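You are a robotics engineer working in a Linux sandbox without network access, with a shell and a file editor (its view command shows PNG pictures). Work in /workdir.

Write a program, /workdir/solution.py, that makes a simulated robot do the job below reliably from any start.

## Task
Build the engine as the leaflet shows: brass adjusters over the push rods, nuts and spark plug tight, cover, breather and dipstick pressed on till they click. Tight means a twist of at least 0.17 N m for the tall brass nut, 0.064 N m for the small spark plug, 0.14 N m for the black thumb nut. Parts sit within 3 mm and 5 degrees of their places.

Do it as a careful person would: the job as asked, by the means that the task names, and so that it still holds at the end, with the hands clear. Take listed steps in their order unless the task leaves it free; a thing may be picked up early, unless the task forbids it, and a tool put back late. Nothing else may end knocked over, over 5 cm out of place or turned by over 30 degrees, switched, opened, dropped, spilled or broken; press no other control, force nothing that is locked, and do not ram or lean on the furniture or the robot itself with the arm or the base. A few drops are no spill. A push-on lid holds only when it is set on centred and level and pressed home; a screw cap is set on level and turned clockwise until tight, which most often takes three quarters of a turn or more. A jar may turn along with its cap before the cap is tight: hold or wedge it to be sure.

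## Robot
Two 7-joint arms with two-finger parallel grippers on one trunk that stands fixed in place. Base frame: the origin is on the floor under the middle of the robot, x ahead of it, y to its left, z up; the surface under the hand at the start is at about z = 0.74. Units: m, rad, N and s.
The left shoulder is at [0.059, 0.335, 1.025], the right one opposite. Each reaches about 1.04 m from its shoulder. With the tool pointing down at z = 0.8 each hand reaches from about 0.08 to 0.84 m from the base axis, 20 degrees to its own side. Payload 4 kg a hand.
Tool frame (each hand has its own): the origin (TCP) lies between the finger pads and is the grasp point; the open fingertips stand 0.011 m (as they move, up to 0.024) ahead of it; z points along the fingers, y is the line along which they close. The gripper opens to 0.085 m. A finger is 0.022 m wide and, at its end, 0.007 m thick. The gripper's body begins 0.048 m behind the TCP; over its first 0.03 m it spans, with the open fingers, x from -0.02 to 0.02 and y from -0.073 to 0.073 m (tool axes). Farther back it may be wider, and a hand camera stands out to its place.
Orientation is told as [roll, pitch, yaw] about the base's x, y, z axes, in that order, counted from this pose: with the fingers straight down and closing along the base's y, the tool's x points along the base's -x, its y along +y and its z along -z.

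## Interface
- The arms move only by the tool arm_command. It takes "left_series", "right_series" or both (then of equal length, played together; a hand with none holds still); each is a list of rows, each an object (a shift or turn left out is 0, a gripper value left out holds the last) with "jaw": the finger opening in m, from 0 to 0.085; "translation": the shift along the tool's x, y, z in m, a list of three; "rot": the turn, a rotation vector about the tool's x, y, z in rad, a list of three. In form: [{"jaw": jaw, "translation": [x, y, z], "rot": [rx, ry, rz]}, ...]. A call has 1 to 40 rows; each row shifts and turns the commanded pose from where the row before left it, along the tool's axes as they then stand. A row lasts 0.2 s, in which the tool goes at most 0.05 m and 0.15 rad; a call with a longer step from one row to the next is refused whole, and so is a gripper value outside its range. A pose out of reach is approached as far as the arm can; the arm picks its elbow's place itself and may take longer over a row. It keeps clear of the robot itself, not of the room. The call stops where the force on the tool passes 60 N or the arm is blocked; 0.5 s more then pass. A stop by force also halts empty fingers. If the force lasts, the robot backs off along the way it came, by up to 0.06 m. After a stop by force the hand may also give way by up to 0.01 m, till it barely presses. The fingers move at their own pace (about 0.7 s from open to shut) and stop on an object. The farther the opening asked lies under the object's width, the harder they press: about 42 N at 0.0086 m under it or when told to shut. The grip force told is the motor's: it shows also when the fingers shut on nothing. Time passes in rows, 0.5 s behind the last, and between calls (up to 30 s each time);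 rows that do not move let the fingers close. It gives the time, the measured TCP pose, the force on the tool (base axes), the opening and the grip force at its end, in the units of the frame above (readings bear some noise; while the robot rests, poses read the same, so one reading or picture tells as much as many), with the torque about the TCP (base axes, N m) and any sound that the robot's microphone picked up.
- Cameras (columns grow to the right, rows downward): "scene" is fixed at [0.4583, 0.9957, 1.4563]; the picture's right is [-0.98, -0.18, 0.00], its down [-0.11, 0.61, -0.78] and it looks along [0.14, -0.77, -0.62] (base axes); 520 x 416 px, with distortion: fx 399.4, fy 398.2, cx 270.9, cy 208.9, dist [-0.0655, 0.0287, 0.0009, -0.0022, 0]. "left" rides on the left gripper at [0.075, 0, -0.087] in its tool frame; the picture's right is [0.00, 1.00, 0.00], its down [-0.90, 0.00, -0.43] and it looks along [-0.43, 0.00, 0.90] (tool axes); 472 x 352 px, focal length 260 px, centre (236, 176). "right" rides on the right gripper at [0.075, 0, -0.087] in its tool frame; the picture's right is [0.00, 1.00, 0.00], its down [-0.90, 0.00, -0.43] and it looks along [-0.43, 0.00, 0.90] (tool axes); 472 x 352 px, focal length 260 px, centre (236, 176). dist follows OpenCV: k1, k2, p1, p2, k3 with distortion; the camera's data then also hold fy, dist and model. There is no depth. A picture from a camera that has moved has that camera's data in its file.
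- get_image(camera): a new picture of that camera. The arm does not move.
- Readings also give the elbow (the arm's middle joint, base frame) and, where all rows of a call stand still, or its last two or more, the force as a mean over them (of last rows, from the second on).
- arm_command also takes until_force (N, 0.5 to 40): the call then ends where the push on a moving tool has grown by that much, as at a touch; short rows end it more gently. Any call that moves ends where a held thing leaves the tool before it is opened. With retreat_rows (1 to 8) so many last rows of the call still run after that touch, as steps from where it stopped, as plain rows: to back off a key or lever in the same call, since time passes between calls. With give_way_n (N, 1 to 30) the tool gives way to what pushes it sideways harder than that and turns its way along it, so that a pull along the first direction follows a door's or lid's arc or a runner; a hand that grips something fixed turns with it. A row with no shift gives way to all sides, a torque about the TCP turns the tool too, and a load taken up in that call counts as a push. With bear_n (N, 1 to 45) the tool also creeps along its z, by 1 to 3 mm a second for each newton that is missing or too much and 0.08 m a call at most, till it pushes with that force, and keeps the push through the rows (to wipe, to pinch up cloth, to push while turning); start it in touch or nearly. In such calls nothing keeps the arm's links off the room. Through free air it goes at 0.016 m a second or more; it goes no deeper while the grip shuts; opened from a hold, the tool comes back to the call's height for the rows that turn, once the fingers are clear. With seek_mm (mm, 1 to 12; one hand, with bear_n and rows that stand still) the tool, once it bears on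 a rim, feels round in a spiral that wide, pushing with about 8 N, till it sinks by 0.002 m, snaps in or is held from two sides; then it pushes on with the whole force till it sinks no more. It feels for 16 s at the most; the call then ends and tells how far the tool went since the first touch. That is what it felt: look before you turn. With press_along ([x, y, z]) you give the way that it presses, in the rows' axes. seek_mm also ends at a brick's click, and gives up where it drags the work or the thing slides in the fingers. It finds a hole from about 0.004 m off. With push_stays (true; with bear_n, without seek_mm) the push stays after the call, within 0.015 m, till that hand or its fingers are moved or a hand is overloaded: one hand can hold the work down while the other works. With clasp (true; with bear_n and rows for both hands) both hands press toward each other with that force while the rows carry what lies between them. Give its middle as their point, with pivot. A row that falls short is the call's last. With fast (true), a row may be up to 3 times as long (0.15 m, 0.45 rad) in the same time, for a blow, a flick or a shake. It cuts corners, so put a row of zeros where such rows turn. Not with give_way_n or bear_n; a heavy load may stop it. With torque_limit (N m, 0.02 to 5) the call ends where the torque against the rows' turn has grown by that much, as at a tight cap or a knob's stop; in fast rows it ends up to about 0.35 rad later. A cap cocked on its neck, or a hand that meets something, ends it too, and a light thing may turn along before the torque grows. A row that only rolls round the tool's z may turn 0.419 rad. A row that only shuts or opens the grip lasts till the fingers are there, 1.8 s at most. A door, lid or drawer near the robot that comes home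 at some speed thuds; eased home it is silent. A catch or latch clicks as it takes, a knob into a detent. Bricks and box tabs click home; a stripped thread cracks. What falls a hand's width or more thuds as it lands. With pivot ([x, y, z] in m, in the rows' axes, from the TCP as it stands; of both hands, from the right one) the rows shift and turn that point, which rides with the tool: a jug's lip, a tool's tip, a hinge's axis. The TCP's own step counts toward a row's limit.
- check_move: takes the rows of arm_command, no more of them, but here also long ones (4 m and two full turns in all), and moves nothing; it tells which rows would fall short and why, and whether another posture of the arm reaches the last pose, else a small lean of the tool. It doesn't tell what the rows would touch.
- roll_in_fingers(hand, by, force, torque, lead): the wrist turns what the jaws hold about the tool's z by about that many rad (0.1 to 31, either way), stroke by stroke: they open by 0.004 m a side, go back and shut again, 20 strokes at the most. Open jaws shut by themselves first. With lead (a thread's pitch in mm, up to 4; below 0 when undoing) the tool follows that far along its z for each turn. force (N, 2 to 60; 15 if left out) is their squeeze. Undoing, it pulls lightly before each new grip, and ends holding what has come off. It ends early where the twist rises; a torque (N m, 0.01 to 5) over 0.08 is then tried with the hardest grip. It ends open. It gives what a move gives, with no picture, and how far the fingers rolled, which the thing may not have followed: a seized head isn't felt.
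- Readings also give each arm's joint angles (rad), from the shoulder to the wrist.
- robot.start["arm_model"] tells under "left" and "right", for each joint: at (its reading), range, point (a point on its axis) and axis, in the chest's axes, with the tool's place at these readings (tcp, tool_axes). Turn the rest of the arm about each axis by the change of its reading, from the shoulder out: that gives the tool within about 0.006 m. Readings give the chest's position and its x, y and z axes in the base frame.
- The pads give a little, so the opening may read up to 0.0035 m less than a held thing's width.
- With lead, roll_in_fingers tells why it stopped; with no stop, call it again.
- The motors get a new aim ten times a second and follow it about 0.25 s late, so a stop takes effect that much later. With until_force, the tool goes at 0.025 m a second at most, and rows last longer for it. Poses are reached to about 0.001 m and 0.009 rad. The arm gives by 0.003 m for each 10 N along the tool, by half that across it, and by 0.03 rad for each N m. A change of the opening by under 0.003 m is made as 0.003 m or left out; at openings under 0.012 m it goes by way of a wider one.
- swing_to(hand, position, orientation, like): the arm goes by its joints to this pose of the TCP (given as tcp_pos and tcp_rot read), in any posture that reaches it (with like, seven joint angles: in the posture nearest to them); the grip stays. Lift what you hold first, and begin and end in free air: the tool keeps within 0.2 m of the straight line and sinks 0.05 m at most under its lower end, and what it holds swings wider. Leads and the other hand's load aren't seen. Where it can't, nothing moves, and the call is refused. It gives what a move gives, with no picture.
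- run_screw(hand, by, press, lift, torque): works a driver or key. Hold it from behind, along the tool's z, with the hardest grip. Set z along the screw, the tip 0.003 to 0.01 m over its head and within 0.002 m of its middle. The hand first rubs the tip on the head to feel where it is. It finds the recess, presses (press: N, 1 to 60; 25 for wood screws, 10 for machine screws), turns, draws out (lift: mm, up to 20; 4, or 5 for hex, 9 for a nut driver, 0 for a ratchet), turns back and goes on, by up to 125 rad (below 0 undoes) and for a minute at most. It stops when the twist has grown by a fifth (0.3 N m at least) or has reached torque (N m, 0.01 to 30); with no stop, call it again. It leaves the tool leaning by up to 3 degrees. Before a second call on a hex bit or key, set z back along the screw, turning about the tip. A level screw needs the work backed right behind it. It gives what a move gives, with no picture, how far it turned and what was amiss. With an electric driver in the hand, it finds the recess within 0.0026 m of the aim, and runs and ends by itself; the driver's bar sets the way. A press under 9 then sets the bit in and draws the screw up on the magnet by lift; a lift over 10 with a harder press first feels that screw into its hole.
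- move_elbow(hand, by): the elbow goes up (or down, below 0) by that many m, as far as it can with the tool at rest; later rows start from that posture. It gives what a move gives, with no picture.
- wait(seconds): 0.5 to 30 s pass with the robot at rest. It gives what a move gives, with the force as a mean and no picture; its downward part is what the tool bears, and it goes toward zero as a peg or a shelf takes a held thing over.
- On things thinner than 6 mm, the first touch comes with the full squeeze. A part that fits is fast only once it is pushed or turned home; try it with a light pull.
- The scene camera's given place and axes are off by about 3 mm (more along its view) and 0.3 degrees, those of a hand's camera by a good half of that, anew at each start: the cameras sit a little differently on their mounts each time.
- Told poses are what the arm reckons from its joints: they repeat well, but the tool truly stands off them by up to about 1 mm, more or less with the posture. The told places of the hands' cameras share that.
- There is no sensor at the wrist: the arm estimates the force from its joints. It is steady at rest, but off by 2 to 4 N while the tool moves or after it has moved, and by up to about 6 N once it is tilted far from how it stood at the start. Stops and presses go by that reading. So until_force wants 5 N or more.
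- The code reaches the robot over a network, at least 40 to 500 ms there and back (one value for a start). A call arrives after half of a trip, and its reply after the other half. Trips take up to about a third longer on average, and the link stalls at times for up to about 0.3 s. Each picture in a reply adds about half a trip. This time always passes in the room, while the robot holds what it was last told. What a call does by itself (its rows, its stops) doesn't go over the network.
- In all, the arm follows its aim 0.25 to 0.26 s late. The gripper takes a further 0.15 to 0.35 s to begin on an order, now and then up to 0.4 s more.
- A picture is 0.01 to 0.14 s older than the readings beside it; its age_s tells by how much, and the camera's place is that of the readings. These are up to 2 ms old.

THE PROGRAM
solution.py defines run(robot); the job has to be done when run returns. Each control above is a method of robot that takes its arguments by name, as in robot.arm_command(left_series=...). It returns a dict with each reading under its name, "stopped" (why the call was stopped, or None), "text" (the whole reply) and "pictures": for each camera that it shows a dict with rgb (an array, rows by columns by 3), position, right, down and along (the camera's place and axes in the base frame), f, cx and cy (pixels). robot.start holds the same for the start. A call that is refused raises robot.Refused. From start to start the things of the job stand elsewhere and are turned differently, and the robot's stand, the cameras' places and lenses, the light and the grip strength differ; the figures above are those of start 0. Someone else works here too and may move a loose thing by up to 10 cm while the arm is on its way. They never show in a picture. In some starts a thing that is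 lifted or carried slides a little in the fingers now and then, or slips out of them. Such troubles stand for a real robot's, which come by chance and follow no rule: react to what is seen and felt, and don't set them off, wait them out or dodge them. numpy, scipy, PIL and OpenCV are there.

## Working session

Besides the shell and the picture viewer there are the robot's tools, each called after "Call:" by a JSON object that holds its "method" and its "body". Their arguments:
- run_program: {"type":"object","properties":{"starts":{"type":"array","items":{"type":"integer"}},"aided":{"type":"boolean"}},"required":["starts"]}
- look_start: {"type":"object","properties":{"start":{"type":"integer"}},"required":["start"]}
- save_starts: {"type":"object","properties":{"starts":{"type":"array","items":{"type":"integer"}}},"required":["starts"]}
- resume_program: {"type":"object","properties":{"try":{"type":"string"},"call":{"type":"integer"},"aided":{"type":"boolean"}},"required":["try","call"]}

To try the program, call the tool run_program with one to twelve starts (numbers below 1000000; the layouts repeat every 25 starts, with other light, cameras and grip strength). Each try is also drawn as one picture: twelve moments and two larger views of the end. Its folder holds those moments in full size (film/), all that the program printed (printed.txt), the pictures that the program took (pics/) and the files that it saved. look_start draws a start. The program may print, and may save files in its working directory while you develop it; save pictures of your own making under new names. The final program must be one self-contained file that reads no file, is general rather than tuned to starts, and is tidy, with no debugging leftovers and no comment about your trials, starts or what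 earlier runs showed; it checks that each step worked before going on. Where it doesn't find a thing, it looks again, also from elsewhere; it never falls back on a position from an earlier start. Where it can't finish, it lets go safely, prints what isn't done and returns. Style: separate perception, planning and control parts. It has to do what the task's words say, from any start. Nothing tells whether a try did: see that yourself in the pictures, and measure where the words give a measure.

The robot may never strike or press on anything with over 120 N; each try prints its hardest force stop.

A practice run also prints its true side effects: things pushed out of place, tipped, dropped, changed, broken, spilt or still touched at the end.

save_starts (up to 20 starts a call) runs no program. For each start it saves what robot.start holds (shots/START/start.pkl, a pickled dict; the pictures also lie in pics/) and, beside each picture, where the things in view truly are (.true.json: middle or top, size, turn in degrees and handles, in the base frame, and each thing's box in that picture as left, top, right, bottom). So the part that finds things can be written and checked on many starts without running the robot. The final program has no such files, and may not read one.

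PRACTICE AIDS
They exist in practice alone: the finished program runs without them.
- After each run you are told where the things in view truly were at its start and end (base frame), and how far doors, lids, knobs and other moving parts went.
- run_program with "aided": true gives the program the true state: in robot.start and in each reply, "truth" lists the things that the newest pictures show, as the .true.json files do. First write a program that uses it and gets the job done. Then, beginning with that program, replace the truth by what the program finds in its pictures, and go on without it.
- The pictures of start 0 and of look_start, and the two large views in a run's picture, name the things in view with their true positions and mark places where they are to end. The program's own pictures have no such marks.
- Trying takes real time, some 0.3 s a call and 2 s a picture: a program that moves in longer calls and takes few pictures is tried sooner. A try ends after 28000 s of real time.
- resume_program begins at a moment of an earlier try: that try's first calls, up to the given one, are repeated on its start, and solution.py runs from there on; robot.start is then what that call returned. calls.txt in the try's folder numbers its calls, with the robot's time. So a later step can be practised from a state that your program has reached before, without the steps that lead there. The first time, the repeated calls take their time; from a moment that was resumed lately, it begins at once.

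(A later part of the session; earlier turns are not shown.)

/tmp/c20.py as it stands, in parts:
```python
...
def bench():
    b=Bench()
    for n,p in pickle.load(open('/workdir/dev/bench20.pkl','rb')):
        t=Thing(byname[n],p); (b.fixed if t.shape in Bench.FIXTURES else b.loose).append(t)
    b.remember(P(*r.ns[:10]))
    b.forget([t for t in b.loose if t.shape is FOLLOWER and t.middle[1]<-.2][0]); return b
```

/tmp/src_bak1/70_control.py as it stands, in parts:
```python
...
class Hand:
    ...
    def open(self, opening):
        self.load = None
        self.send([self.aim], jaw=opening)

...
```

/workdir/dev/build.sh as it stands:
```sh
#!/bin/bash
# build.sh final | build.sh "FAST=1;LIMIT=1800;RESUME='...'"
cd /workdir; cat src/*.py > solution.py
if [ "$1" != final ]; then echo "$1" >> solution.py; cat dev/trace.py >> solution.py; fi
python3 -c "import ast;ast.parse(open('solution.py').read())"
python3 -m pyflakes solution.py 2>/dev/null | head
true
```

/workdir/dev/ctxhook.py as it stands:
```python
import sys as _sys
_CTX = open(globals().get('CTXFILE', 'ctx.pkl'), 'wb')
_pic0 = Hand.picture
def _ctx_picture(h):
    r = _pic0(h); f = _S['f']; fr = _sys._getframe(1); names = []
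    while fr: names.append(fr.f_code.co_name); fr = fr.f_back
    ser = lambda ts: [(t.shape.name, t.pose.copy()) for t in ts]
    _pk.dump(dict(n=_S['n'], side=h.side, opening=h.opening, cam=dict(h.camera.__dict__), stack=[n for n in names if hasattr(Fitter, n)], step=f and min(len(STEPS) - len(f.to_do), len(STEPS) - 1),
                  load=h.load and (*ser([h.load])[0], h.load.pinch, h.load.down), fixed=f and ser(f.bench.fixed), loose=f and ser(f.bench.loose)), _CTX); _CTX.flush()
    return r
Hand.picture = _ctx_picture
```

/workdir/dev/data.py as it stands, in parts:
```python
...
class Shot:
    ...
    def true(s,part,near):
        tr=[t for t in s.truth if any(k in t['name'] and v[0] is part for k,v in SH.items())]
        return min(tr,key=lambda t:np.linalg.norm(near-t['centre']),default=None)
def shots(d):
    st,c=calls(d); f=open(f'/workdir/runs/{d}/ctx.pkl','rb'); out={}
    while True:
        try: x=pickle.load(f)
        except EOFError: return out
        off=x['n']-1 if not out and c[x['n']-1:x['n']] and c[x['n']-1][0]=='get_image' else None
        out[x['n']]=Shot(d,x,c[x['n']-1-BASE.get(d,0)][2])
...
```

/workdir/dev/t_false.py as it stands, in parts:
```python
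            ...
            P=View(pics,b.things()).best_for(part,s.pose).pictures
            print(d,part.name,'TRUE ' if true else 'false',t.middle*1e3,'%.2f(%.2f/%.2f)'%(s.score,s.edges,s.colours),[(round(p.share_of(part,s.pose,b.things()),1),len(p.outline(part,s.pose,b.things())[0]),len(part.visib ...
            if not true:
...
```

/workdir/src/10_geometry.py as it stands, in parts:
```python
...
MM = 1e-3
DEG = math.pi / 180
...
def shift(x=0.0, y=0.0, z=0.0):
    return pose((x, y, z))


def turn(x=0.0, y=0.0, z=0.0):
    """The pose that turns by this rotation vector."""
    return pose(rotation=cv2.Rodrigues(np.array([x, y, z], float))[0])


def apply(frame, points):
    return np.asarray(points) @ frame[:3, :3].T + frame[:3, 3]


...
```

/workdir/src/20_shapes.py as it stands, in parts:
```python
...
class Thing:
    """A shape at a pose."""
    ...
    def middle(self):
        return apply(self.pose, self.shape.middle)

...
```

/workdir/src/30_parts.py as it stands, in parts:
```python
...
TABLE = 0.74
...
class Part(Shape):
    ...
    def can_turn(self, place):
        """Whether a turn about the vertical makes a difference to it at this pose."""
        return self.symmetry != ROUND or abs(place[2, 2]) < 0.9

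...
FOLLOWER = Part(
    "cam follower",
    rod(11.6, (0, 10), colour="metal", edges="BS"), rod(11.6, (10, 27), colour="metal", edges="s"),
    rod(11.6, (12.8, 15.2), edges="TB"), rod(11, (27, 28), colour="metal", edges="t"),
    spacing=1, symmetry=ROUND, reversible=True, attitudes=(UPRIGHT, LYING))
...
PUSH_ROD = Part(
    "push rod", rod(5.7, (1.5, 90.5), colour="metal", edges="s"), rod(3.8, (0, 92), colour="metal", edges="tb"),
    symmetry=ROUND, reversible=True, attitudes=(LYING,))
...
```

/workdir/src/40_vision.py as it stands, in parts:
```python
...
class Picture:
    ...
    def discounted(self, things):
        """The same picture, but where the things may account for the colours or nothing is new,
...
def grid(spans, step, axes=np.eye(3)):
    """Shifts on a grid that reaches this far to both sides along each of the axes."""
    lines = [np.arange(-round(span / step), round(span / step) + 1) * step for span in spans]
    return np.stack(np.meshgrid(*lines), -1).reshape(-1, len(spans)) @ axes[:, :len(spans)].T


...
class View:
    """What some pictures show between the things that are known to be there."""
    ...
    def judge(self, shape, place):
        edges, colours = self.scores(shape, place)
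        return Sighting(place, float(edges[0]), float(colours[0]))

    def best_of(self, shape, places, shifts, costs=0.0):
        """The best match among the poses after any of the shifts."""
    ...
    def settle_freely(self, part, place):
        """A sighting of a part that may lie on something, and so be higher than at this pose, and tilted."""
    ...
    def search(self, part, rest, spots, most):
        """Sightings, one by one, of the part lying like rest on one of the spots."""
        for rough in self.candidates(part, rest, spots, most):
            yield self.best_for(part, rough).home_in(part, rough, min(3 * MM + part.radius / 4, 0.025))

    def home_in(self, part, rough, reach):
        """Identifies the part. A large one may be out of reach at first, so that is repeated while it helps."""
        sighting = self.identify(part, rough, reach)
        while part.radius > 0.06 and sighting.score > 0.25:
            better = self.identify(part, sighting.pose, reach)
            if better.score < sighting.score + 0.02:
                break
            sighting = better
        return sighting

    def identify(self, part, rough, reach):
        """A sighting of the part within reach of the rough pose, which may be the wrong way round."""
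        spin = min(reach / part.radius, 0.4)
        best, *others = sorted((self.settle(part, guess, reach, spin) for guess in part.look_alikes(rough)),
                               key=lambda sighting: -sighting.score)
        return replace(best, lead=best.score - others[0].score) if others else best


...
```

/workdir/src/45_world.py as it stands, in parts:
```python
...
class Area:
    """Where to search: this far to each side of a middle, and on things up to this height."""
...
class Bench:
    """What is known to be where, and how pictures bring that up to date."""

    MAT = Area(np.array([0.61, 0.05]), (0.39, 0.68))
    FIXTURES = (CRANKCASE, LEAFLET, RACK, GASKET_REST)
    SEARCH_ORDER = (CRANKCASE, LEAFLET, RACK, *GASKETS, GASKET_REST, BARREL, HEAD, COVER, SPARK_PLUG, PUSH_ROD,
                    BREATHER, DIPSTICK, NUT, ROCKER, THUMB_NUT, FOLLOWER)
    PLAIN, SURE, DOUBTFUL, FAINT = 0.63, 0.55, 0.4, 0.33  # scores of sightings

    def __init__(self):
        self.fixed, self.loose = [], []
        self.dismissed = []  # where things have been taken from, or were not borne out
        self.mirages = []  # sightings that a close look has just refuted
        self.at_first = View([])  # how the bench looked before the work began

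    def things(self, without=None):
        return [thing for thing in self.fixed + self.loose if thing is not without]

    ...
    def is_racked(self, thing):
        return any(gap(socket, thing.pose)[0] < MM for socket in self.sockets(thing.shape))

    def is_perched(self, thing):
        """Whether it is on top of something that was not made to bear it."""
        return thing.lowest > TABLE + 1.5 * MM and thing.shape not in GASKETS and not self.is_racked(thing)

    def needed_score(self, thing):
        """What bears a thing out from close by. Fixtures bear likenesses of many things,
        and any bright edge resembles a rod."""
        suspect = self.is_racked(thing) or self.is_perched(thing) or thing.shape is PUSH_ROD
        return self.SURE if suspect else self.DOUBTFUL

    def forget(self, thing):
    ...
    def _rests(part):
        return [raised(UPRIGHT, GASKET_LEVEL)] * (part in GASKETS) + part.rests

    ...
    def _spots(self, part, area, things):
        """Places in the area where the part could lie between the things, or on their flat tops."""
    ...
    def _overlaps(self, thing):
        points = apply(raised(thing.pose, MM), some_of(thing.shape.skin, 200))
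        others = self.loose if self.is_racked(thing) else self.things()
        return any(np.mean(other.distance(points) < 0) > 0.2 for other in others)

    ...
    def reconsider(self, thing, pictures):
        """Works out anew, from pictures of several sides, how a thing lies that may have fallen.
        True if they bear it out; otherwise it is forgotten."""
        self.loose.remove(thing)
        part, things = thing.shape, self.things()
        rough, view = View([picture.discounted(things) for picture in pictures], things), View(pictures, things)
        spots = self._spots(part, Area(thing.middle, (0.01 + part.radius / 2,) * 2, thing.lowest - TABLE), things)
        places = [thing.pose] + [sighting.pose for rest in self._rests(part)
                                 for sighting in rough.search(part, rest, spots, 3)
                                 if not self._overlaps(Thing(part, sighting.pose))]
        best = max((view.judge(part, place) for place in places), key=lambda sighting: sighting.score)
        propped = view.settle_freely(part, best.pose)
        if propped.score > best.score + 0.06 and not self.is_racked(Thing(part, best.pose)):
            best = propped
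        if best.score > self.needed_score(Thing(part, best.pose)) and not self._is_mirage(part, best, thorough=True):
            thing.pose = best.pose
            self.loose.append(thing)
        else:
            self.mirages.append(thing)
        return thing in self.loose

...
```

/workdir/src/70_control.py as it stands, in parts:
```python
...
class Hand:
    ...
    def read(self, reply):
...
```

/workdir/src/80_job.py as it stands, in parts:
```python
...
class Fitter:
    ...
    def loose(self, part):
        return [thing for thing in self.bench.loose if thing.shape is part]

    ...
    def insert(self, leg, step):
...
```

View /tmp/s.png

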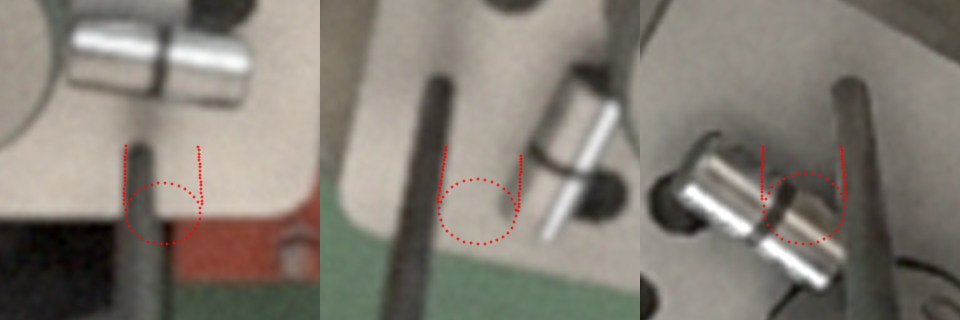

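```bash
cd /workdir && export OMP_NUM_THREADS=1 && python3 - <<'E'
import sys
sys.path.insert(0,'dev'); from ed import *
sub(40,'''    def home_in(self, part, rough, reach):''','''    def sweep(self, part, rest, spots, most):
        """Like search, but it tries every pose on a few spots by its edges, and so finds grey on grey too."""
        near = grid((0.8 * MM, 0.8 * MM), 0.8 * MM)
        found = []
        for level in np.unique(np.round(spots[:, 2] / MM)):
            floor = spots[np.round(spots[:, 2] / MM) == level]
            shifts = (floor[:, None] - floor.mean(0) + near).reshape(-1, 3)
            for yaw in np.arange(0, 360, 8) * DEG if part.can_turn(rest) else [0]:
                found.append(self.judge(part, self.best_of(part, [shift(*floor.mean(0)) @ turn(z=yaw) @ rest], shifts)))
        found.sort(key=lambda sighting: -sighting.score)
        return [self.identify(part, sighting.pose, 2 * MM) for sighting in found[:most]]

    def home_in(self, part, rough, reach):''')
E
cat > /tmp/t_rc2.py <<'E'
exec(open('/workdir/dev/unaided.py').read())
S=shots('062_start20'); ns=[241,244,249]; s=S[249]; b=s.bench()
t=min((t for t in b.loose if t.shape is FOLLOWER),key=lambda t:np.linalg.norm(t.middle-[.54,.07,.83]))
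pics=[S[k].pic for k in ns]; b.loose.remove(t); part=FOLLOWER; things=b.things()
rough,view=View([p.discounted(things) for p in pics],things),View(pics,things)
spots=b._spots(part,Area(t.middle,(0.01+part.radius/2,)*2,t.lowest-TABLE),things); ims=[]
print(np.unique(np.round(spots[:,2]/MM),return_counts=True), part.rests)
for rest in b._rests(part):
    t0=time.time()
    for x in view.sweep(part,rest,spots,3):
        j=view.judge(part,x.pose); print(apply(x.pose,part.middle)*1e3,'%.2f %.2f/%.2f'%(j.score,j.edges,j.colours),b._overlaps(Thing(part,x.pose)),['%.2f'%View([p],things).judge(part,x.pose).score for p in pics], 'free %.2f'%view.settle_freely(part,x.pose).score)
    print(time.time()-t0)
E
timeout 300 python3 /tmp/t_rc2.py; grep -l "reconsider -> True cam follower \[5[45]" runs/*/log.txt; grep -n "def rests" -B2 -A14 src/20_shapes.py src/30_parts.py | head -60
```

```text
(array([820.]), array([168])) [array([[1., 0., 0., 0.],
       [0., 1., 0., 0.],
       [0., 0., 1., 0.],
       [0., 0., 0., 1.]]), array([[ 0.,  0., -1.,  0.],
       [ 0.,  1.,  0.,  0.],
       [ 1.,  0.,  0.,  0.],
       [ 0.,  0.,  0.,  1.]])]
[545.9  67.  834. ] 0.42 0.18/1.00 False ['0.38', '0.29', '0.54'] free 0.53
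0.5895860195159912
[537.2  69.5 825.8] 0.63 0.40/0.99 False ['0.61', '0.66', '0.61'] free 0.63
[537.1  69.5 825.8] 0.63 0.41/0.99 False ['0.63', '0.67', '0.60'] free 0.63
[537.1  69.5 825.8] 0.63 0.41/0.99 False ['0.63', '0.67', '0.60'] free 0.63
5.676874876022339
runs/043_start129/log.txt
runs/061_start20/log.txt
runs/062_start20/log.txt
src/30_parts.py-31-        return shift(*-apply(attitude, self.middle)[:2], -apply(attitude, self.hull)[:, 2].min()) @ attitude
src/30_parts.py-32-
src/30_parts.py:33:    def rests_from(self, place):
src/30_parts.py-34-        """How it may be set down, coming from this pose: as usual, or at least about as upright."""
src/30_parts.py-35-        return self.rests[:1] + [rest for rest in self.rests[1:] if rest[2, 2] > place[2, 2] - 0.3]
src/30_parts.py-36-
src/30_parts.py-37-    def can_turn(self, place):
src/30_parts.py-38-        """Whether a turn about the vertical makes a difference to it at this pose."""
src/30_parts.py-39-        return self.symmetry != ROUND or abs(place[2, 2]) < 0.9
src/30_parts.py-40-
src/30_parts.py-41-    def look_alikes(self, place):
src/30_parts.py-42-        """The poses in which it looks much the same as at this one: turned about the vertical, or tipped."""
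src/30_parts.py-43-        leans, angles = [place], np.arange(4 // self.symmetry) * math.pi / 2
src/30_parts.py-44-        if self.symmetry == ROUND:
src/30_parts.py-45-            angles = (0, math.pi) if self.can_turn(place) and not self.reversible else (0,)
src/30_parts.py-46-        if self.lying and self.can_turn(place):
src/30_parts.py-47-            leans = [place @ inverse(nearest_attitude(self.lying, place)) @ rest for rest in self.lying]
```

```bash
cd /workdir && export OMP_NUM_THREADS=1 && python3 - <<'E'
import sys,re
sys.path.insert(0,'dev'); from ed import *
s=open('src/40_vision.py').read()
a=s.index('    def sweep('); b=s.index('    def home_in(')
s=s[:a]+'''    def sweep(self, part, rest, spot, reach):
        """A sighting of the part lying like rest within reach of the spot. Every pose is tried by its
        edges, which is slow but finds grey on grey too."""
        yaws = np.arange(0, 360, 8) * DEG if part.can_turn(rest) else [0]
        places = [shift(*spot) @ turn(z=yaw) @ rest for yaw in yaws]
        return self.identify(part, self.best_of(part, places, grid([reach] * 2, reach / 20)), reach / 8)

'''+s[b:]
open('src/40_vision.py','w').write(s)
sub(45,'''        spots = self._spots(part, Area(thing.middle, (0.01 + part.radius / 2,) * 2, thing.lowest - TABLE), things)
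        places = [thing.pose] + [sighting.pose for rest in self._rests(part)
                                 for sighting in rough.search(part, rest, spots, 3)
                                 if not self._overlaps(Thing(part, sighting.pose))]
''','''        reach = 0.01 + part.radius / 2
        spots = self._spots(part, Area(thing.middle, (reach, reach), thing.lowest - TABLE), things)
        sightings = [sighting for rest in self._rests(part) for sighting in rough.search(part, rest, spots, 3)]
        if self.is_perched(thing):
            sightings += [view.sweep(part, rest, (*thing.middle[:2], thing.lowest), reach) for rest in part.rests]
        places = [thing.pose] + [one.pose for one in sightings if not self._overlaps(Thing(part, one.pose))]
''')
E
cat > /tmp/t_rc.py <<'E'
exec(open('/workdir/dev/unaided.py').read())
import re,sys
for d in sys.argv[1:]:
  try: S=shots(d)
  except Exception as e: print(d,e); continue
  for l in open(f'/workdir/runs/{d}/log.txt'):
    m=re.match(r'\s*(\d+)\s+\d+\s+reconsider -> (\w+) (.*?) \[(\S+) (\S+) (\S+)\]',l)
    if not m: continue
    n=int(m[1]); part=PARTS[m[3]]; at=np.array([float(x) for x in m.groups()[3:]])/1e3
    ns=[k for k in S if k<=n][-3:]; s=S[ns[-1]]; b=s.bench()
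    c=[t for t in b.loose if t.shape is part]
    if not c: continue
    t=min(c,key=lambda t:np.linalg.norm(t.middle-at))
    if not b.is_perched(t) and m[2]=='False': continue
    pics=[S[k].pic for k in ns]; t0=time.time(); p=b.is_perched(t); ok=b.reconsider(t,pics); tr=s.true(part,t.middle)
    print(d,n,part.name,'perched',p,'was',m[2],'now',ok,t.middle*1e3,None if tr is None else (t.middle-tr['centre'])*1e3,'%.2f'%View(pics,b.things(t)).judge(part,t.pose).score,'%.0fs'%(time.time()-t0),flush=True)
E
L=$(grep -l "reconsider ->" runs/*/log.txt | cut -d/ -f2); echo $L; A=$(echo $L | tr ' ' '\n' | awk 'NR%2'); B=$(echo $L | tr ' ' '\n' | awk 'NR%2==0'); (timeout 500 python3 /tmp/t_rc.py $A > /tmp/a.out 2>&1 &); timeout 500 python3 /tmp/t_rc.py $B; sleep 20; cat /tmp/a.out
```

```text
041_start103 042_start103 043_start127 043_start129 043_start132 043_start134 044_start152 044_start154 044_start157 044_start160 046_start0 050_start0 050_start111 050_start135 051_start252 051_start254 051_start257 051_start259 059_start20 060_start20 061_start20 061_start3 062_start107 062_start11 062_start20
042_start103 76 head gasket perched False was True now True [379.5  21.7 740.8] [ 0.5  0.7 -0.2] 0.88 19s
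042_start103 101 head gasket perched False was True now True [378.6  22.6 740.8] [ 0.6  0.6 -0.2] 0.88 19s
042_start103 125 head gasket perched False was True now True [378.7  22.6 740.8] [ 0.7  0.6 -0.2] 0.89 17s
042_start103 152 head gasket perched False was True now True [378.9  23.9 740.8] [-0.1  0.9 -0.2] 0.89 17s
043_start129 [Errno 2] No such file or directory: '/workdir/runs/043_start129/calls.pkl'
043_start134 77 cam follower perched True was False now False [648.7 166.7 760. ] [-178.3   75.7   14. ] 0.00 4s
043_start134 89 cam follower perched True was True now False [639.2  13.  760. ] [-187.8  -78.    14. ] 0.13 4s
043_start134 143 cam follower perched True was True now False [500.8  41.3 751.8] [-26.2 -68.7 -65.2] 0.00 5s
043_start134 161 cam follower perched True was True now False [494.6  44.6 760. ] [-32.4 -65.4 -57. ] 0.36 5s
043_start134 177 cam follower perched True was True now True [549.1 -37.2 772.4] [  22.1 -147.2  -44.6] 0.58 4s
043_start134 189 cam follower perched True was True now False [ 691.3 -109.6  757.5] [-135.7 -200.6   11.5] 0.00 4s
043_start134 217 cam follower perched True was True now False [ 712.9 -208.7  757.5] [-114.1 -299.7   11.5] 0.31 5s
043_start134 273 base gasket perched False was True now True [688.9 333.9 752.8] [-0.1 -0.1 -0.2] 0.91 17s
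043_start134 322 barrel perched False was True now True [439.3 329.4 768. ] [ 0.3 -0.6  0. ] 0.86 27s
043_start134 393 barrel perched False was True now True [166.8 280.7 768. ] [ 0.8 -0.3  0. ] 0.80 28s
043_start134 442 barrel perched False was True now True [166.4 281.2 768.7] [ 0.4 -0.8  0.7] 0.80 1s
043_start134 454 barrel perched False was True now True [166.7 281.5 768.8] [ 0.7 -0.5  0.8] 0.80 1s
043_start134 466 barrel perched False was True now True [166.7 281.7 769. ] [-0.3 -0.3  1. ] 0.78 1s
044_start154 80 barrel perched False was True now True [163. 100. 805.] [-178.  -20.   13.] 0.59 22s
044_start154 112 barrel perched False was True now True [340.6 120.4 791.9] [-0.4  0.4 -0.1] 0.67 34s
044_start154 179 barrel perched False was True now True [335.3 119.3 792.9] [ 0.3 -0.7 -0.1] 0.74 31s
044_start160 80 barrel perched False was True now True [321.7 100.5 792.9] [ 0.7  0.5 -0.1] 0.70 38s
050_start0 239 brass nut perched False was True now True [ 724.7 -427.3  750.7] [-0.3  0.7  0.7] 0.65 4s
050_start0 365 brass nut perched False was True now True [396.5  -4.8 750.9] [-0.5  0.2 -0.1] 0.72 5s
050_start135 145 barrel perched False was True now True [421.8 462.8 768. ] [-0.2 -0.2  0. ] 0.86 33s
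050_start135 316 brass nut perched False was True now True [449.1 100.5 750.7] [ 0.1 -0.5  0.7] 0.76 5s
050_start135 415 brass nut perched False was True now True [463.8   2.  750.9] [-0.2  0.  -0.1] 0.76 5s
050_start135 451 brass nut perched False was True now True [346.1 -64.7 750.7] [0.1 0.3 0.7] 0.74 4s
050_start135 575 rocker perched False was True now True [482.8  26.9 760.5] [-0.2 -0.1 -0.5] 0.67 31s
051_start254 72 rocker perched False was True now True [340.6 119.6 754.4] [ 0.6 -0.4  0.4] 0.58 26s
051_start254 102 rocker perched False was True now True [381.2  -0.5 754.4] [ 0.2 -0.5  0.4] 0.61 26s
051_start254 130 rocker perched False was True now True [440.4 199.6 754.4] [ 0.4 -0.4  0.4] 0.57 32s
041_start103 76 head gasket perched False was True now True [381.2  21.4 740.8] [ 0.2  1.4 -0.2] 0.87 19s
041_start103 99 head gasket perched False was True now True [381.5  21.4 740.8] [-0.5  1.4 -0.2] 0.88 17s
041_start103 123 head gasket perched False was True now True [382.5  21.5 740.8] [ 0.5  1.5 -0.2] 0.88 17s
041_start103 147 head gasket perched False was True now True [383.2  21.4 740.8] [ 0.2  1.4 -0.2] 0.88 16s
041_start103 172 head gasket perched False was True now True [384.2  21.3 740.8] [ 0.2  1.3 -0.2] 0.88 18s
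041_start103 197 head gasket perched False was True now True [385.4  21.7 740.8] [ 0.4  0.7 -0.2] 0.88 17s
041_start103 222 head gasket perched False was True now True [386.7  21.5 740.8] [-0.3  1.5 -0.2] 0.88 17s
043_start127 [Errno 2] No such file or directory: '/workdir/runs/043_start127/calls.pkl'
043_start132 [Errno 2] No such file or directory: '/workdir/runs/043_start132/calls.pkl'
044_start152 80 barrel perched False was True now True [ 380.6 -120.5  791.9] [ 0.6 -0.5 -0.1] 0.73 34s
044_start152 140 barrel perched False was True now True [ 381.2 -120.5  792.9] [ 0.2 -0.5 -0.1] 0.73 32s
044_start157 85 barrel perched False was True now True [175.   50.2 792.9] [-146.   190.2   -0.1] 0.42 28s
044_start157 104 barrel perched False was True now True [ 320.6 -140.5  792.9] [-0.4 -0.5 -0.1] 0.73 33s
044_start157 167 barrel perched False was True now True [ 439.5 -139.5  792.9] [-0.5  0.5 -0.1] 0.73 31s
046_start0 75 cam follower perched False was True now True [696.5 -42.3 745.8] [ 0.5 -0.3 -0.2] 0.63 2s
046_start0 152 cam follower perched False was True now True [496.1  47.  754. ] [-30.9 -64.  -63. ] 0.53 1s
050_start111 124 base gasket perched False was True now True [702.1 430.2 752.8] [ 0.1 -0.8 -0.2] 0.89 16s
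050_start111 286 brass nut perched False was True now True [ 630.1 -310.3  750.7] [0.1 0.7 0.7] 0.69 4s
051_start252 87 rocker perched False was True now True [ 380.1 -119.5  754.4] [1.1 0.5 0.4] 0.60 26s
051_start252 115 rocker perched False was True now True [418.9 -76.4 751.9] [ 0.9  0.6 -0.1] 0.57 27s
051_start252 168 rocker perched False was True now True [435.4  21.2 751.9] [ 0.4  0.2 -0.1] 0.56 30s
051_start252 240 barrel perched False was True now True [ 386.6 -125.   768. ] [ 0.6 -0.   0. ] 0.83 30s
051_start252 293 spark plug perched False was True now True [ 351.2 -152.8  747.8] [ 0.2 -0.8 -0.2] 0.57 2s
051_start252 347 rocker cover perched False was True now True [374.6 -66.9 762.5] [-0.4  0.1  0.5] 0.91 11s
051_start252 396 base gasket perched False was True now True [ 457.1 -213.5  740.8] [ 0.1 -0.5 -0.2] 0.90 14s
051_start252 466 dipstick perched False was True now True [379.3 212.9 749.6] None 0.77 2s
051_start252 530 breather perched False was True now True [359.1 258.4 754.6] None 0.86 1s
051_start252 579 thumb nut perched False was True now True [ 320.8 -256.3  747. ] [ 0.8 -0.3  0. ] 0.75 2s
051_start257 81 rocker perched False was True now True [379.2  58.9 756.2] [-0.8 -0.1  0.2] 0.64 29s
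```

```bash
cd /workdir && export OMP_NUM_THREADS=1 && sed -i 's/    if not c: continue/    if not c or part is not FOLLOWER: continue/; s/,flush=True)/,[round(q.share_of(part,t.pose,b.things(t)),2) for q in pics],flush=True)\n    if ok and np.linalg.norm(t.middle-tr["centre"])>.01: ims+=[zoom(S[k],part,t.pose,z=4,n=300) for k in ns]; tile(ims)/; s/^import re,sys/import re,sys; ims=[]/' /tmp/t_rc.py; (timeout 400 python3 /tmp/t_rc.py 059_start20 060_start20 061_start20 061_start3 062_start107 062_start11 062_start20 > /tmp/a.out 2>&1 &); timeout 400 python3 /tmp/t_rc.py 043_start134 046_start0 | sed 's/np.float64//g'; sleep 75; sed 's/np.float64//g' /tmp/a.out
```

```text
043_start134 77 cam follower perched True was False now False [648.7 166.7 760. ] [-178.3   75.7   14. ] 0.00 4s [(1.0), (1.0), (1.0)]
043_start134 89 cam follower perched True was True now False [639.2  13.  760. ] [-187.8  -78.    14. ] 0.13 4s [(1.0), (1.0), (1.0)]
043_start134 143 cam follower perched True was True now False [500.8  41.3 751.8] [-26.2 -68.7 -65.2] 0.00 5s [(0.95), (0.95), (0.95)]
043_start134 161 cam follower perched True was True now False [494.6  44.6 760. ] [-32.4 -65.4 -57. ] 0.36 5s [(1.0), (1.0), (1.0)]
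043_start134 177 cam follower perched True was True now True [549.1 -37.2 772.4] [  22.1 -147.2  -44.6] 0.58 4s [(1.0), (1.0), (1.0)]
043_start134 189 cam follower perched True was True now False [ 691.3 -109.6  757.5] [-135.7 -200.6   11.5] 0.00 4s [(0.7), (0.7), (1.0)]
043_start134 217 cam follower perched True was True now False [ 712.9 -208.7  757.5] [-114.1 -299.7   11.5] 0.31 5s [(1.0), (1.0), (1.0)]
046_start0 75 cam follower perched False was True now True [696.5 -42.3 745.8] [ 0.5 -0.3 -0.2] 0.63 2s [(1.0), (1.0), (1.0)]
046_start0 152 cam follower perched False was True now True [496.1  47.  754. ] [-30.9 -64.  -63. ] 0.53 1s [(0.75), (0.75), (1.0)]
059_start20 list index out of range
060_start20 list index out of range
061_start20 136 cam follower perched True was True now True [534.3  61.7 825.8] [-0.7  1.7 -0.2] 0.57 5s [(0.9), (1.0), (0.85)]
061_start3 135 cam follower perched False was True now True [462.4  77.5 745.8] [-0.6  0.5 -0.2] 0.58 2s [(1.0), (1.0), (1.0)]
062_start20 249 cam follower perched True was True now True [537.2  69.5 825.8] [ 0.2  0.5 -0.2] 0.63 5s [(1.0), (1.0), (0.95)]
```

View /tmp/s.png

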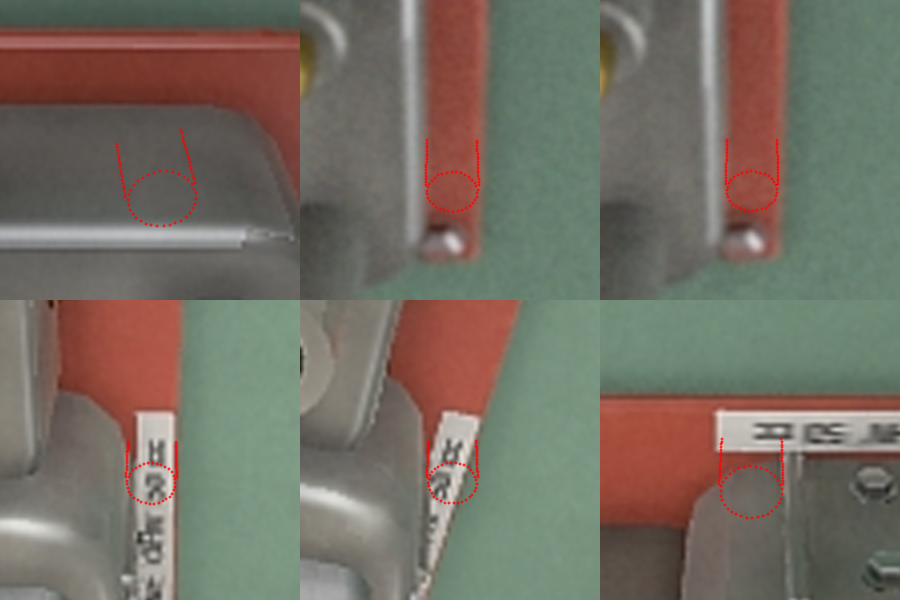

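```bash
cd /workdir && export OMP_NUM_THREADS=1 && sed 's/np.float64//g' /tmp/a.out | tail -8; python3 - <<'E'
import sys,re
sys.path.insert(0,'dev'); from ed import *
sub(45,'PLAIN, SURE, DOUBTFUL, FAINT = 0.63, 0.55, 0.4, 0.33','PLAIN, SURE, LIKELY, DOUBTFUL, FAINT = 0.63, 0.55, 0.5, 0.4, 0.33')
sub(45,'''        suspect = self.is_racked(thing) or self.is_perched(thing) or thing.shape is PUSH_ROD
        return self.SURE if suspect else self.DOUBTFUL
''','''        if self.is_racked(thing) or thing.shape is PUSH_ROD:
            return self.SURE
        return self.LIKELY if self.is_perched(thing) else self.DOUBTFUL
''')
E
cat dev/hooks.py | cut -c1-260; ls dev; dev/build.sh "FAST=1;STOP=2;LIMIT=800;DROPS=1;WHEN=(30,90);X='xchg'"; pgrep -af python | head
```

```text
059_start20 list index out of range
060_start20 list index out of range
061_start20 136 cam follower perched True was True now True [534.3  61.7 825.8] [-0.7  1.7 -0.2] 0.57 5s [(0.9), (1.0), (0.85)]
061_start3 135 cam follower perched False was True now True [462.4  77.5 745.8] [-0.6  0.5 -0.2] 0.58 2s [(1.0), (1.0), (1.0)]
062_start20 249 cam follower perched True was True now True [537.2  69.5 825.8] [ 0.2  0.5 -0.2] 0.63 5s [(1.0), (1.0), (0.95)]
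def _fit(f, step): _save(f); _S['f'] = f; return '===== %d %s' % (len(STEPS) - len(f.to_do), step.part.name)
_wrap(Fitter, 'fit', _fit)
_wrap(Fitter, 'get_acquainted', None, lambda r, b, f: '; '.join('%s %s' % (t.shape.name, _p(t.pose)) for t in f.bench.things()) + ' engine ' + _d(f.bench.the(CRANKCASE).pose) + ' missing ' + str([p.name for p in f.bench.missing()]))
_wrap(Fitter, 'survey', lambda f: '')
_wrap(Fitter, 'take_stock', lambda f, pics, area, thorough=False: '%s h%.0f %s' % (area.middle * 1e3, 6 * thorough, [p.name for p in f.bench.missing()]))
_wrap(Bench, 'search', lambda b, *a, **k: set(b.things()), lambda r, old, b, *a, **k: '; '.join('%s %s tilt %.0f %s' % (t.shape.name, _p(t.pose), math.degrees(math.acos(np.clip(t.pose[2, 2], -1, 1))), _terr(t.shape, t.pose)) for t in b.things() if t not in old
_wrap(Fitter, 'choose', None, lambda r, *a: _leg(r))
_wrap(Fitter, 'pick_up', lambda f, leg, *a: _leg(leg))
_wrap(Fitter, 'set_down', lambda f, leg, grip: _d(grip.resting))
_wrap(Fitter, 'insert', lambda *a: '')
_wrap(Fitter, 'carry'); _wrap(Fitter, 'look_for'); _wrap(Fitter, 'fasten'); _wrap(Fitter, '_fly')
_wrap(Fitter, 'is_in_place', None, lambda r, *a: str(r))
_wrap(Fitter, 'screw_on', lambda *a: '')
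_wrap(Fitter, 'press_on', lambda *a: '')
_wrap(Fitter, 'come_over', lambda f, h, tool, *a: h.side + _tool(tool))
_wrap(Hand, 'swing_home', lambda h: h.side)
_wrap(Bench, 'review', lambda b, t, *a, **k: t.pose.copy(), lambda r, old, b, t, pics, *a, **k: (not r or gap(old, t.pose)[0] > 2e-3 or _S['f'] and t.shape is _S['f'].to_do[0].part) and '%s %s moved %s %.0fdeg score %.2f %s' % (t.shape.name, r and 'lead %.2f' 
_wrap(Bench, 'refine', lambda b, t, *a: t.pose.copy(), lambda r, old, b, t, *a: '%s by %s %s' % (t.shape.name, (t.pose - old)[:3, 3] * 1e3, _terr(t.shape, t.pose)))
_wrap(Bench, 'drift', None, lambda r, _, b, host, *a: '%s %s %.2fdeg' % (host.name, (r @ b.the(host).pose - b.the(host).pose)[:3, 3] * 1e3, yaw_of(r) / DEG))
_wrap(Bench, 'sight_at', None, lambda r, _, b, part, places, *a: '%s %.2f (%.2f/%.2f) off %s %s' % (part.name, r.score, r.edges, r.colours, _d(inverse(min(places, key=lambda P: P[2, 3])) @ r.pose), _terr(part, r.pose)))
_wrap(globals(), 'sight_load', None, lambda r, _, pic, load: '%.2f/%.2f mid %s turn %s %s' % (r.edges, r.colours, (apply(r.pose, load.shape.middle) - load.middle) * 1e3, rotation_vector(r.pose @ inverse(load.pose)) / DEG, _terr(load.shape, pic.gripper.pose @ r
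_wrap(Hand, 'grasp', None, lambda r, _, h, part, hold, tool: 'w %.1f off %s' % (h.opening * 1e3, _d(inverse(tool) @ h.pose)))
_wrap(Hand, 'gauge', None, lambda r, _, h, mouth: 'rim off %.1f' % ((r - mouth)[2, 3] * 1e3))
_wrap(Hand, 'ease_in', lambda h, mouth, depth, push: 'mouth %s depth %.1f' % (_tool(mouth), depth * 1e3), lambda r, _, h, mouth, depth, push: '%s at %s rel bottom %.1f' % (r, (h.pose - mouth)[:2, 3] * 1e3, (h.height - mouth[2, 3] + depth) * 1e3))
_wrap(Hand, '_feel_for_hole', lambda h, centre, *a: 'first %s' % ((h.pose - centre)[:3, 3] * 1e3))
_wrap(Hand, '_tap', None, lambda r, _, h, centre, spot, rim: '%s z-rim %.1f' % ((h.pose - centre)[:2, 3] * 1e3, (h.height - rim) * 1e3))
_wrap(Hand, 'screw', None, lambda r, _, h, *a: '%s %s' % (r, _p(h.pose)))
if globals().get('FAST'):
    _fa = Fitter.fasten
    def _fasten(f, step):
        if step.part is NUT or step.part is SPARK_PLUG and FAST == 1: f.bench.fixed.append(Thing(step.part, raised(f.bench.seat(step), step.travel)))
        else: _fa(f, step)
    Fitter.fasten = _fasten
if globals().get('DROPS'): exec(open('/workdir/dev/drops.py').read())
if not globals().get('REPLAY'): exec(open('/workdir/dev/ctxhook.py').read())
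_wrap(Bench, 'reconsider', lambda b, t, pics: t.pose.copy(), lambda r, old, b, t, pics: '%s %s %s moved %s score %.2f %s' % (r, t.shape.name, _p(t.pose), (t.middle - apply(old, t.shape.middle)) * 1e3, View(pics, b.things(t)).judge(t.shape, t.pose).score, _terr
if globals().get('X'): exec(open('/workdir/dev/%s.py' % X).read())
if 'STOP' in globals():
    _fit0 = Fitter.fit
    def _fit_stop(f, step):
        if len(STEPS) - len(f.to_do) >= STOP: f.to_do[:] = f.to_do[:1]; raise Trouble('practice stop')
        _fit0(f, step)
    Fitter.fit = _fit_stop
_wrap(Camera, 'calibrate', None, lambda r, _, c, *a: 'mount %s told %s' % (_d(inverse(CAMERA_MOUNT) @ c.mount), _d(inverse(CAMERA_MOUNT) @ c.told_mount)))
_wrap(Bench, 'locate_engine', lambda b, p: _d(b.the(CRANKCASE).pose), lambda r, _, b, p: '%s %.2f' % (r, View(p).judge(CRANKCASE, b.the(CRANKCASE).pose).score))
_b0 = Fitter.build
def _b1(f):
    try: _b0(f)
    except Trouble: raise
    except Exception: _log(_tb.format_exc()); raise
Fitter.build = _b1
ba.py
bench17.pkl
bench20.pkl
build.sh
cal_engine.py
crop.py
ctxhook.py
data.py
drops.py
ed.py
ex1.py
ex10.py
ex11.py
ex12.py
ex13.py
ex14.py
ex15.py
ex16.py
ex17.py
ex2.py
ex3.py
ex4.py
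ex5.py
ex6.py
ex7.py
ex8.py
ex9.py
exlib.py
hooks.py
keep17
meas.py
replay.py
sheet.py
show.py
state20.pkl
t_clutter.py
t_detect.py
t_engine.py
t_fallen.py
t_false.py
t_first.py
t_hull.py
t_load.py
t_load2.py
t_margin.py
t_over.py
t_plan.py
t_pre.py
t_recon.py
t_rock.py
t_rock2.py
t_route.py
t_show.py
t_slide.py
t_study.py
tools.py
trace.py
truthlib.py
unaided.py
util.py
versions
vis.py
x20.py
x20b.py
x_gasket.py
x_tumble.py
x_tumble2.py
xchg.py
xseat.py
```

Call:
{"method": "run_program", "body": {"starts": [24,17,107,20], "aided": true}}

```text
start 24: the program ran to its end; ended at 596 s after 244 calls; force stops 0; side effects: none; picture: runs/064_start24/film.png
truly, at the start (base frame, m): cam follower middle [0.849, 0.045, 0.754], turned -109.0 degrees; push rod middle [0.7, -0.241, 0.791], turned -90.0 degrees; cam follower middle [0.66, 0.022, 0.746], turned -89.0 degrees; push rod middle [0.7, -0.283, 0.791], turned -90.0 degrees; yellow base gasket middle [0.7, 0.332, 0.753], turned -88.0 degrees; cylinder barrel middle [0.384, 0.252, 0.768], turned -24.0 degrees; copper head gasket middle [0.7, 0.468, 0.753], turned -93.0 degrees; finned cylinder head middle [0.515, 0.513, 0.774], turned -10.0 degrees; rocker assembly middle [0.489, -0.291, 0.756], turned -119.0 degrees; tall brass nut middle [0.777, 0.012, 0.751], turned -27.0 degrees; tall brass nut middle [0.444, 0.025, 0.751], turned -167.0 degrees; tall brass nut middle [0.475, -0.231, 0.751], turned -60.0 degrees; tall brass nut middle [0.819, -0.239, 0.751], turned -47.0 degrees; small spark plug middle [0.7, -0.199, 0.78], turned -90.0 degrees; black thumb nut middle [0.689, 0.091, 0.747], turned 45.0 degrees; red rocker cover middle [0.362, -0.301, 0.762], turned 23.0 degrees
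truly, at the end (base frame, m): push rod middle [0.7, -0.241, 0.791], turned -90.0 degrees; cam follower middle [0.527, 0.09, 0.817], turned 161.0 degrees; push rod middle [0.7, -0.283, 0.791], turned -90.0 degrees; yellow base gasket middle [0.7, 0.332, 0.753], turned -88.0 degrees; cylinder barrel middle [0.384, 0.252, 0.768], turned -24.0 degrees; copper head gasket middle [0.7, 0.468, 0.753], turned -93.0 degrees; finned cylinder head middle [0.515, 0.513, 0.774], turned -10.0 degrees; rocker assembly middle [0.489, -0.291, 0.756], turned -119.0 degrees; tall brass nut middle [0.777, 0.012, 0.751], turned -27.0 degrees; tall brass nut middle [0.444, 0.025, 0.751], turned -167.0 degrees; tall brass nut middle [0.819, -0.239, 0.751], turned -47.0 degrees; small spark plug middle [0.7, -0.199, 0.78], turned -90.0 degrees; black thumb nut middle [0.689, 0.091, 0.747], turned 45.0 degrees; red rocker cover middle [0.362, -0.301, 0.762], turned 23.0 degrees
cam follower: the cam follower slipped out
Stopped: practice stop. Not done: base gasket.

start 17: the program ran to its end; ended at 427 s after 179 calls; force stops 0; side effects: none; picture: runs/064_start17/film.png
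truly, at the start (base frame, m): cam follower middle [0.426, 0.112, 0.754], turned 158.0 degrees; push rod middle [0.7, -0.241, 0.791], turned -90.0 degrees; push rod middle [0.7, -0.283, 0.791], turned -90.0 degrees; yellow base gasket middle [0.7, 0.332, 0.753], turned -88.0 degrees; cylinder barrel middle [0.403, 0.309, 0.768], turned -153.0 degrees; copper head gasket middle [0.7, 0.468, 0.753], turned -93.0 degrees; finned cylinder head middle [0.459, 0.488, 0.774], turned 0.0 degrees; rocker assembly middle [0.582, -0.211, 0.756], turned 128.0 degrees; tall brass nut middle [0.765, -0.262, 0.751], turned 154.0 degrees; tall brass nut middle [0.421, -0.114, 0.751], turned 11.0 degrees; tall brass nut middle [0.72, 0.071, 0.751], turned 66.0 degrees; tall brass nut middle [0.795, -0.043, 0.751], turned -169.0 degrees; small spark plug middle [0.7, -0.199, 0.78], turned -90.0 degrees; black thumb nut middle [0.679, -0.045, 0.747], turned -140.0 degrees; red rocker cover middle [0.61, -0.355, 0.762], turned 87.0 degrees; blue breather middle [0.844, -0.06, 0.754], turned 173.0 degrees
truly, at the end (base frame, m): cam follower middle [0.527, 0.11, 0.817], turned -155.0 degrees; push rod middle [0.7, -0.241, 0.791], turned -90.0 degrees; push rod middle [0.7, -0.283, 0.791], turned -90.0 degrees; yellow base gasket middle [0.7, 0.332, 0.753], turned -88.0 degrees; cylinder barrel middle [0.403, 0.309, 0.768], turned -153.0 degrees; copper head gasket middle [0.7, 0.468, 0.753], turned -93.0 degrees; finned cylinder head middle [0.459, 0.488, 0.774], turned 0.0 degrees; rocker assembly middle [0.582, -0.211, 0.756], turned 128.0 degrees; tall brass nut middle [0.765, -0.262, 0.751], turned 154.0 degrees; tall brass nut middle [0.421, -0.114, 0.751], turned 11.0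 degrees; tall brass nut middle [0.72, 0.071, 0.751], turned 66.0 degrees; tall brass nut middle [0.795, -0.043, 0.751], turned -169.0 degrees; small spark plug middle [0.7, -0.199, 0.78], turned -90.0 degrees; black thumb nut middle [0.679, -0.045, 0.747], turned -140.0 degrees; red rocker cover middle [0.61, -0.355, 0.762], turned 87.0 degrees; blue breather middle [0.844, -0.06, 0.754], turned 173.0 degrees
cam follower: the cam follower slipped out
Stopped: dev cap reached. Not done: cam follower, cam follower, base gasket, barrel, head gasket, cylinder head, brass nut, brass nut, brass nut, brass nut, spark plug, push rod, push rod, rocker, thumb nut, rocker cover, dipstick, breather.
.py", line 1882, in call
    reply = getattr(self.robot, control)(**arguments)
  File "solution.py", line 2526, in call
    if not globals().get('REPLAY') and (_S['n'] > globals().get('CALLS', 2500) or _tm.time() - _S['t0'] > globals().get('LIMIT', 3300)): raise RuntimeError('dev cap reached')
                                                                                                                                         ^^^^^^^^^^^^^^^^^^^^^^^^^^^^^^^^^^^^^
RuntimeError: dev cap reached

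start 107: the program ran to its end; ended at 481 s after 200 calls; force stops 0; side effects: none; picture: runs/064_start107/film.png
truly, at the start (base frame, m): cam follower middle [0.804, -0.272, 0.754], turned 62.0 degrees; push rod middle [0.7, -0.241, 0.791], turned -90.0 degrees; cam follower middle [0.523, -0.248, 0.754], turned -83.0 degrees; push rod middle [0.7, -0.283, 0.791], turned -90.0 degrees; yellow base gasket middle [0.7, 0.332, 0.753], turned -88.0 degrees; cylinder barrel middle [0.531, 0.346, 0.768], turned 126.0 degrees; copper head gasket middle [0.698, 0.472, 0.753], turned -95.0 degrees; finned cylinder head middle [0.347, 0.384, 0.774], turned 156.0 degrees; rocker assembly middle [0.471, -0.018, 0.756], turned 65.0 degrees; tall brass nut middle [0.596, -0.179, 0.751], turned 61.0 degrees; tall brass nut middle [0.593, -0.435, 0.751], turned -81.0 degrees; tall brass nut middle [0.368, -0.042, 0.751], turned 168.0 degrees; tall brass nut middle [0.728, -0.019, 0.751], turned -157.0 degrees; small spark plug middle [0.7, -0.199, 0.78], turned -90.0 degrees; black thumb nut middle [0.723, 0.079, 0.747], turned -130.0 degrees; red rocker cover middle [0.539, -0.362, 0.762], turned 174.0 degrees
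truly, at the end (base frame, m): cam follower middle [0.527, 0.11, 0.817], turned 8.0 degrees; push rod middle [0.7, -0.241, 0.791], turned -90.0 degrees; push rod middle [0.7, -0.283, 0.791], turned -90.0 degrees; yellow base gasket middle [0.7, 0.332, 0.753], turned -88.0 degrees; cylinder barrel middle [0.531, 0.346, 0.768], turned 126.0 degrees; copper head gasket middle [0.698, 0.472, 0.753], turned -95.0 degrees; finned cylinder head middle [0.347, 0.384, 0.774], turned 156.0 degrees; rocker assembly middle [0.471, -0.018, 0.756], turned 65.0 degrees; tall brass nut middle [0.596, -0.179, 0.751], turned 61.0 degrees; tall brass nut middle [0.593, -0.435, 0.751], turned -81.0 degrees; tall brass nut middle [0.368, -0.042, 0.751], turned 168.0 degrees; tall brass nut middle [0.728, -0.019, 0.751], turned -157.0 degrees; small spark plug middle [0.7, -0.199, 0.78], turned -90.0 degrees; black thumb nut middle [0.723, 0.079, 0.747], turned -130.0 degrees; red rocker cover middle [0.539, -0.362, 0.762], turned 174.0 degrees; blue breather middle [0.602, -0.131, 0.754], turned 89.0 degrees
cam follower: the cam follower slipped out
Stopped: practice stop. Not done: base gasket.

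start 20: the program ran to its end; ended at 527 s after 207 calls; force stops 0; side effects: none; picture: runs/064_start20/film.png
truly, at the start (base frame, m): cam follower middle [0.647, -0.257, 0.754], turned 159.0 degrees; push rod middle [0.7, -0.291, 0.791], turned -90.0 degrees; cam follower middle [0.662, 0.003, 0.754], turned -65.0 degrees; push rod middle [0.7, -0.333, 0.791], turned -90.0 degrees; yellow base gasket middle [0.7, 0.282, 0.753], turned -88.0 degrees; cylinder barrel middle [0.475, 0.249, 0.768], turned 101.0 degrees; copper head gasket middle [0.7, 0.418, 0.753], turned -93.0 degrees; finned cylinder head middle [0.435, 0.471, 0.774], turned 24.0 degrees; rocker assembly middle [0.615, -0.493, 0.756], turned -106.0 degrees; tall brass nut middle [0.798, -0.346, 0.751], turned 54.0 degrees; tall brass nut middle [0.702, 0.035, 0.751], turned 88.0 degrees; tall brass nut middle [0.435, -0.291, 0.751], turned 135.0 degrees; tall brass nut middle [0.387, -0.024, 0.751], turned -179.0 degrees; small spark plug middle [0.7, -0.249, 0.78], turned -90.0 degrees; black thumb nut middle [0.434, -0.185, 0.747], turned -73.0 degrees; red rocker cover middle [0.57, -0.396, 0.762], turned -21.0 degrees
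truly, at the end (base frame, m): cam follower middle [0.662, 0.003, 0.754], turned -65.0 degrees; push rod middle [0.7, -0.333, 0.791], turned -90.0 degrees; yellow base gasket middle [0.7, 0.282, 0.753], turned -88.0 degrees; cylinder barrel middle [0.475, 0.249, 0.768], turned 101.0 degrees; copper head gasket middle [0.7, 0.418, 0.753], turned -93.0 degrees; finned cylinder head middle [0.435, 0.471, 0.774], turned 24.0 degrees; tall brass nut middle [0.702, 0.035, 0.751], turned 88.0 degrees; tall brass nut middle [0.435, -0.291, 0.751], turned 135.0 degrees; tall brass nut middle [0.387, -0.024, 0.751], turned -179.0 degrees; black thumb nut middle [0.434, -0.185, 0.747], turned -73.0 degrees; red rocker cover middle [0.57, -0.396, 0.762], turned -21.0 degrees; yellow dipstick middle [0.601, -0.306, 0.749], turned -22.0 degrees
cam follower: the cam follower slipped out
Stopped: dev cap reached. Not done: cam follower, cam follower, base gasket, barrel, head gasket, cylinder head, brass nut, brass nut, brass nut, brass nut, spark plug, push rod, push rod, rocker, thumb nut, rocker cover, dipstick, breather.
.py", line 1882, in call
    reply = getattr(self.robot, control)(**arguments)
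  File "solution.py", line 2526, in call
    if not globals().get('REPLAY') and (_S['n'] > globals().get('CALLS', 2500) or _tm.time() - _S['t0'] > globals().get('LIMIT', 3300)): raise RuntimeError('dev cap reached')
                                                                                                                                         ^^^^^^^^^^^^^^^^^^^^^^^^^^^^^^^^^^^^^
RuntimeError: dev cap reached
```

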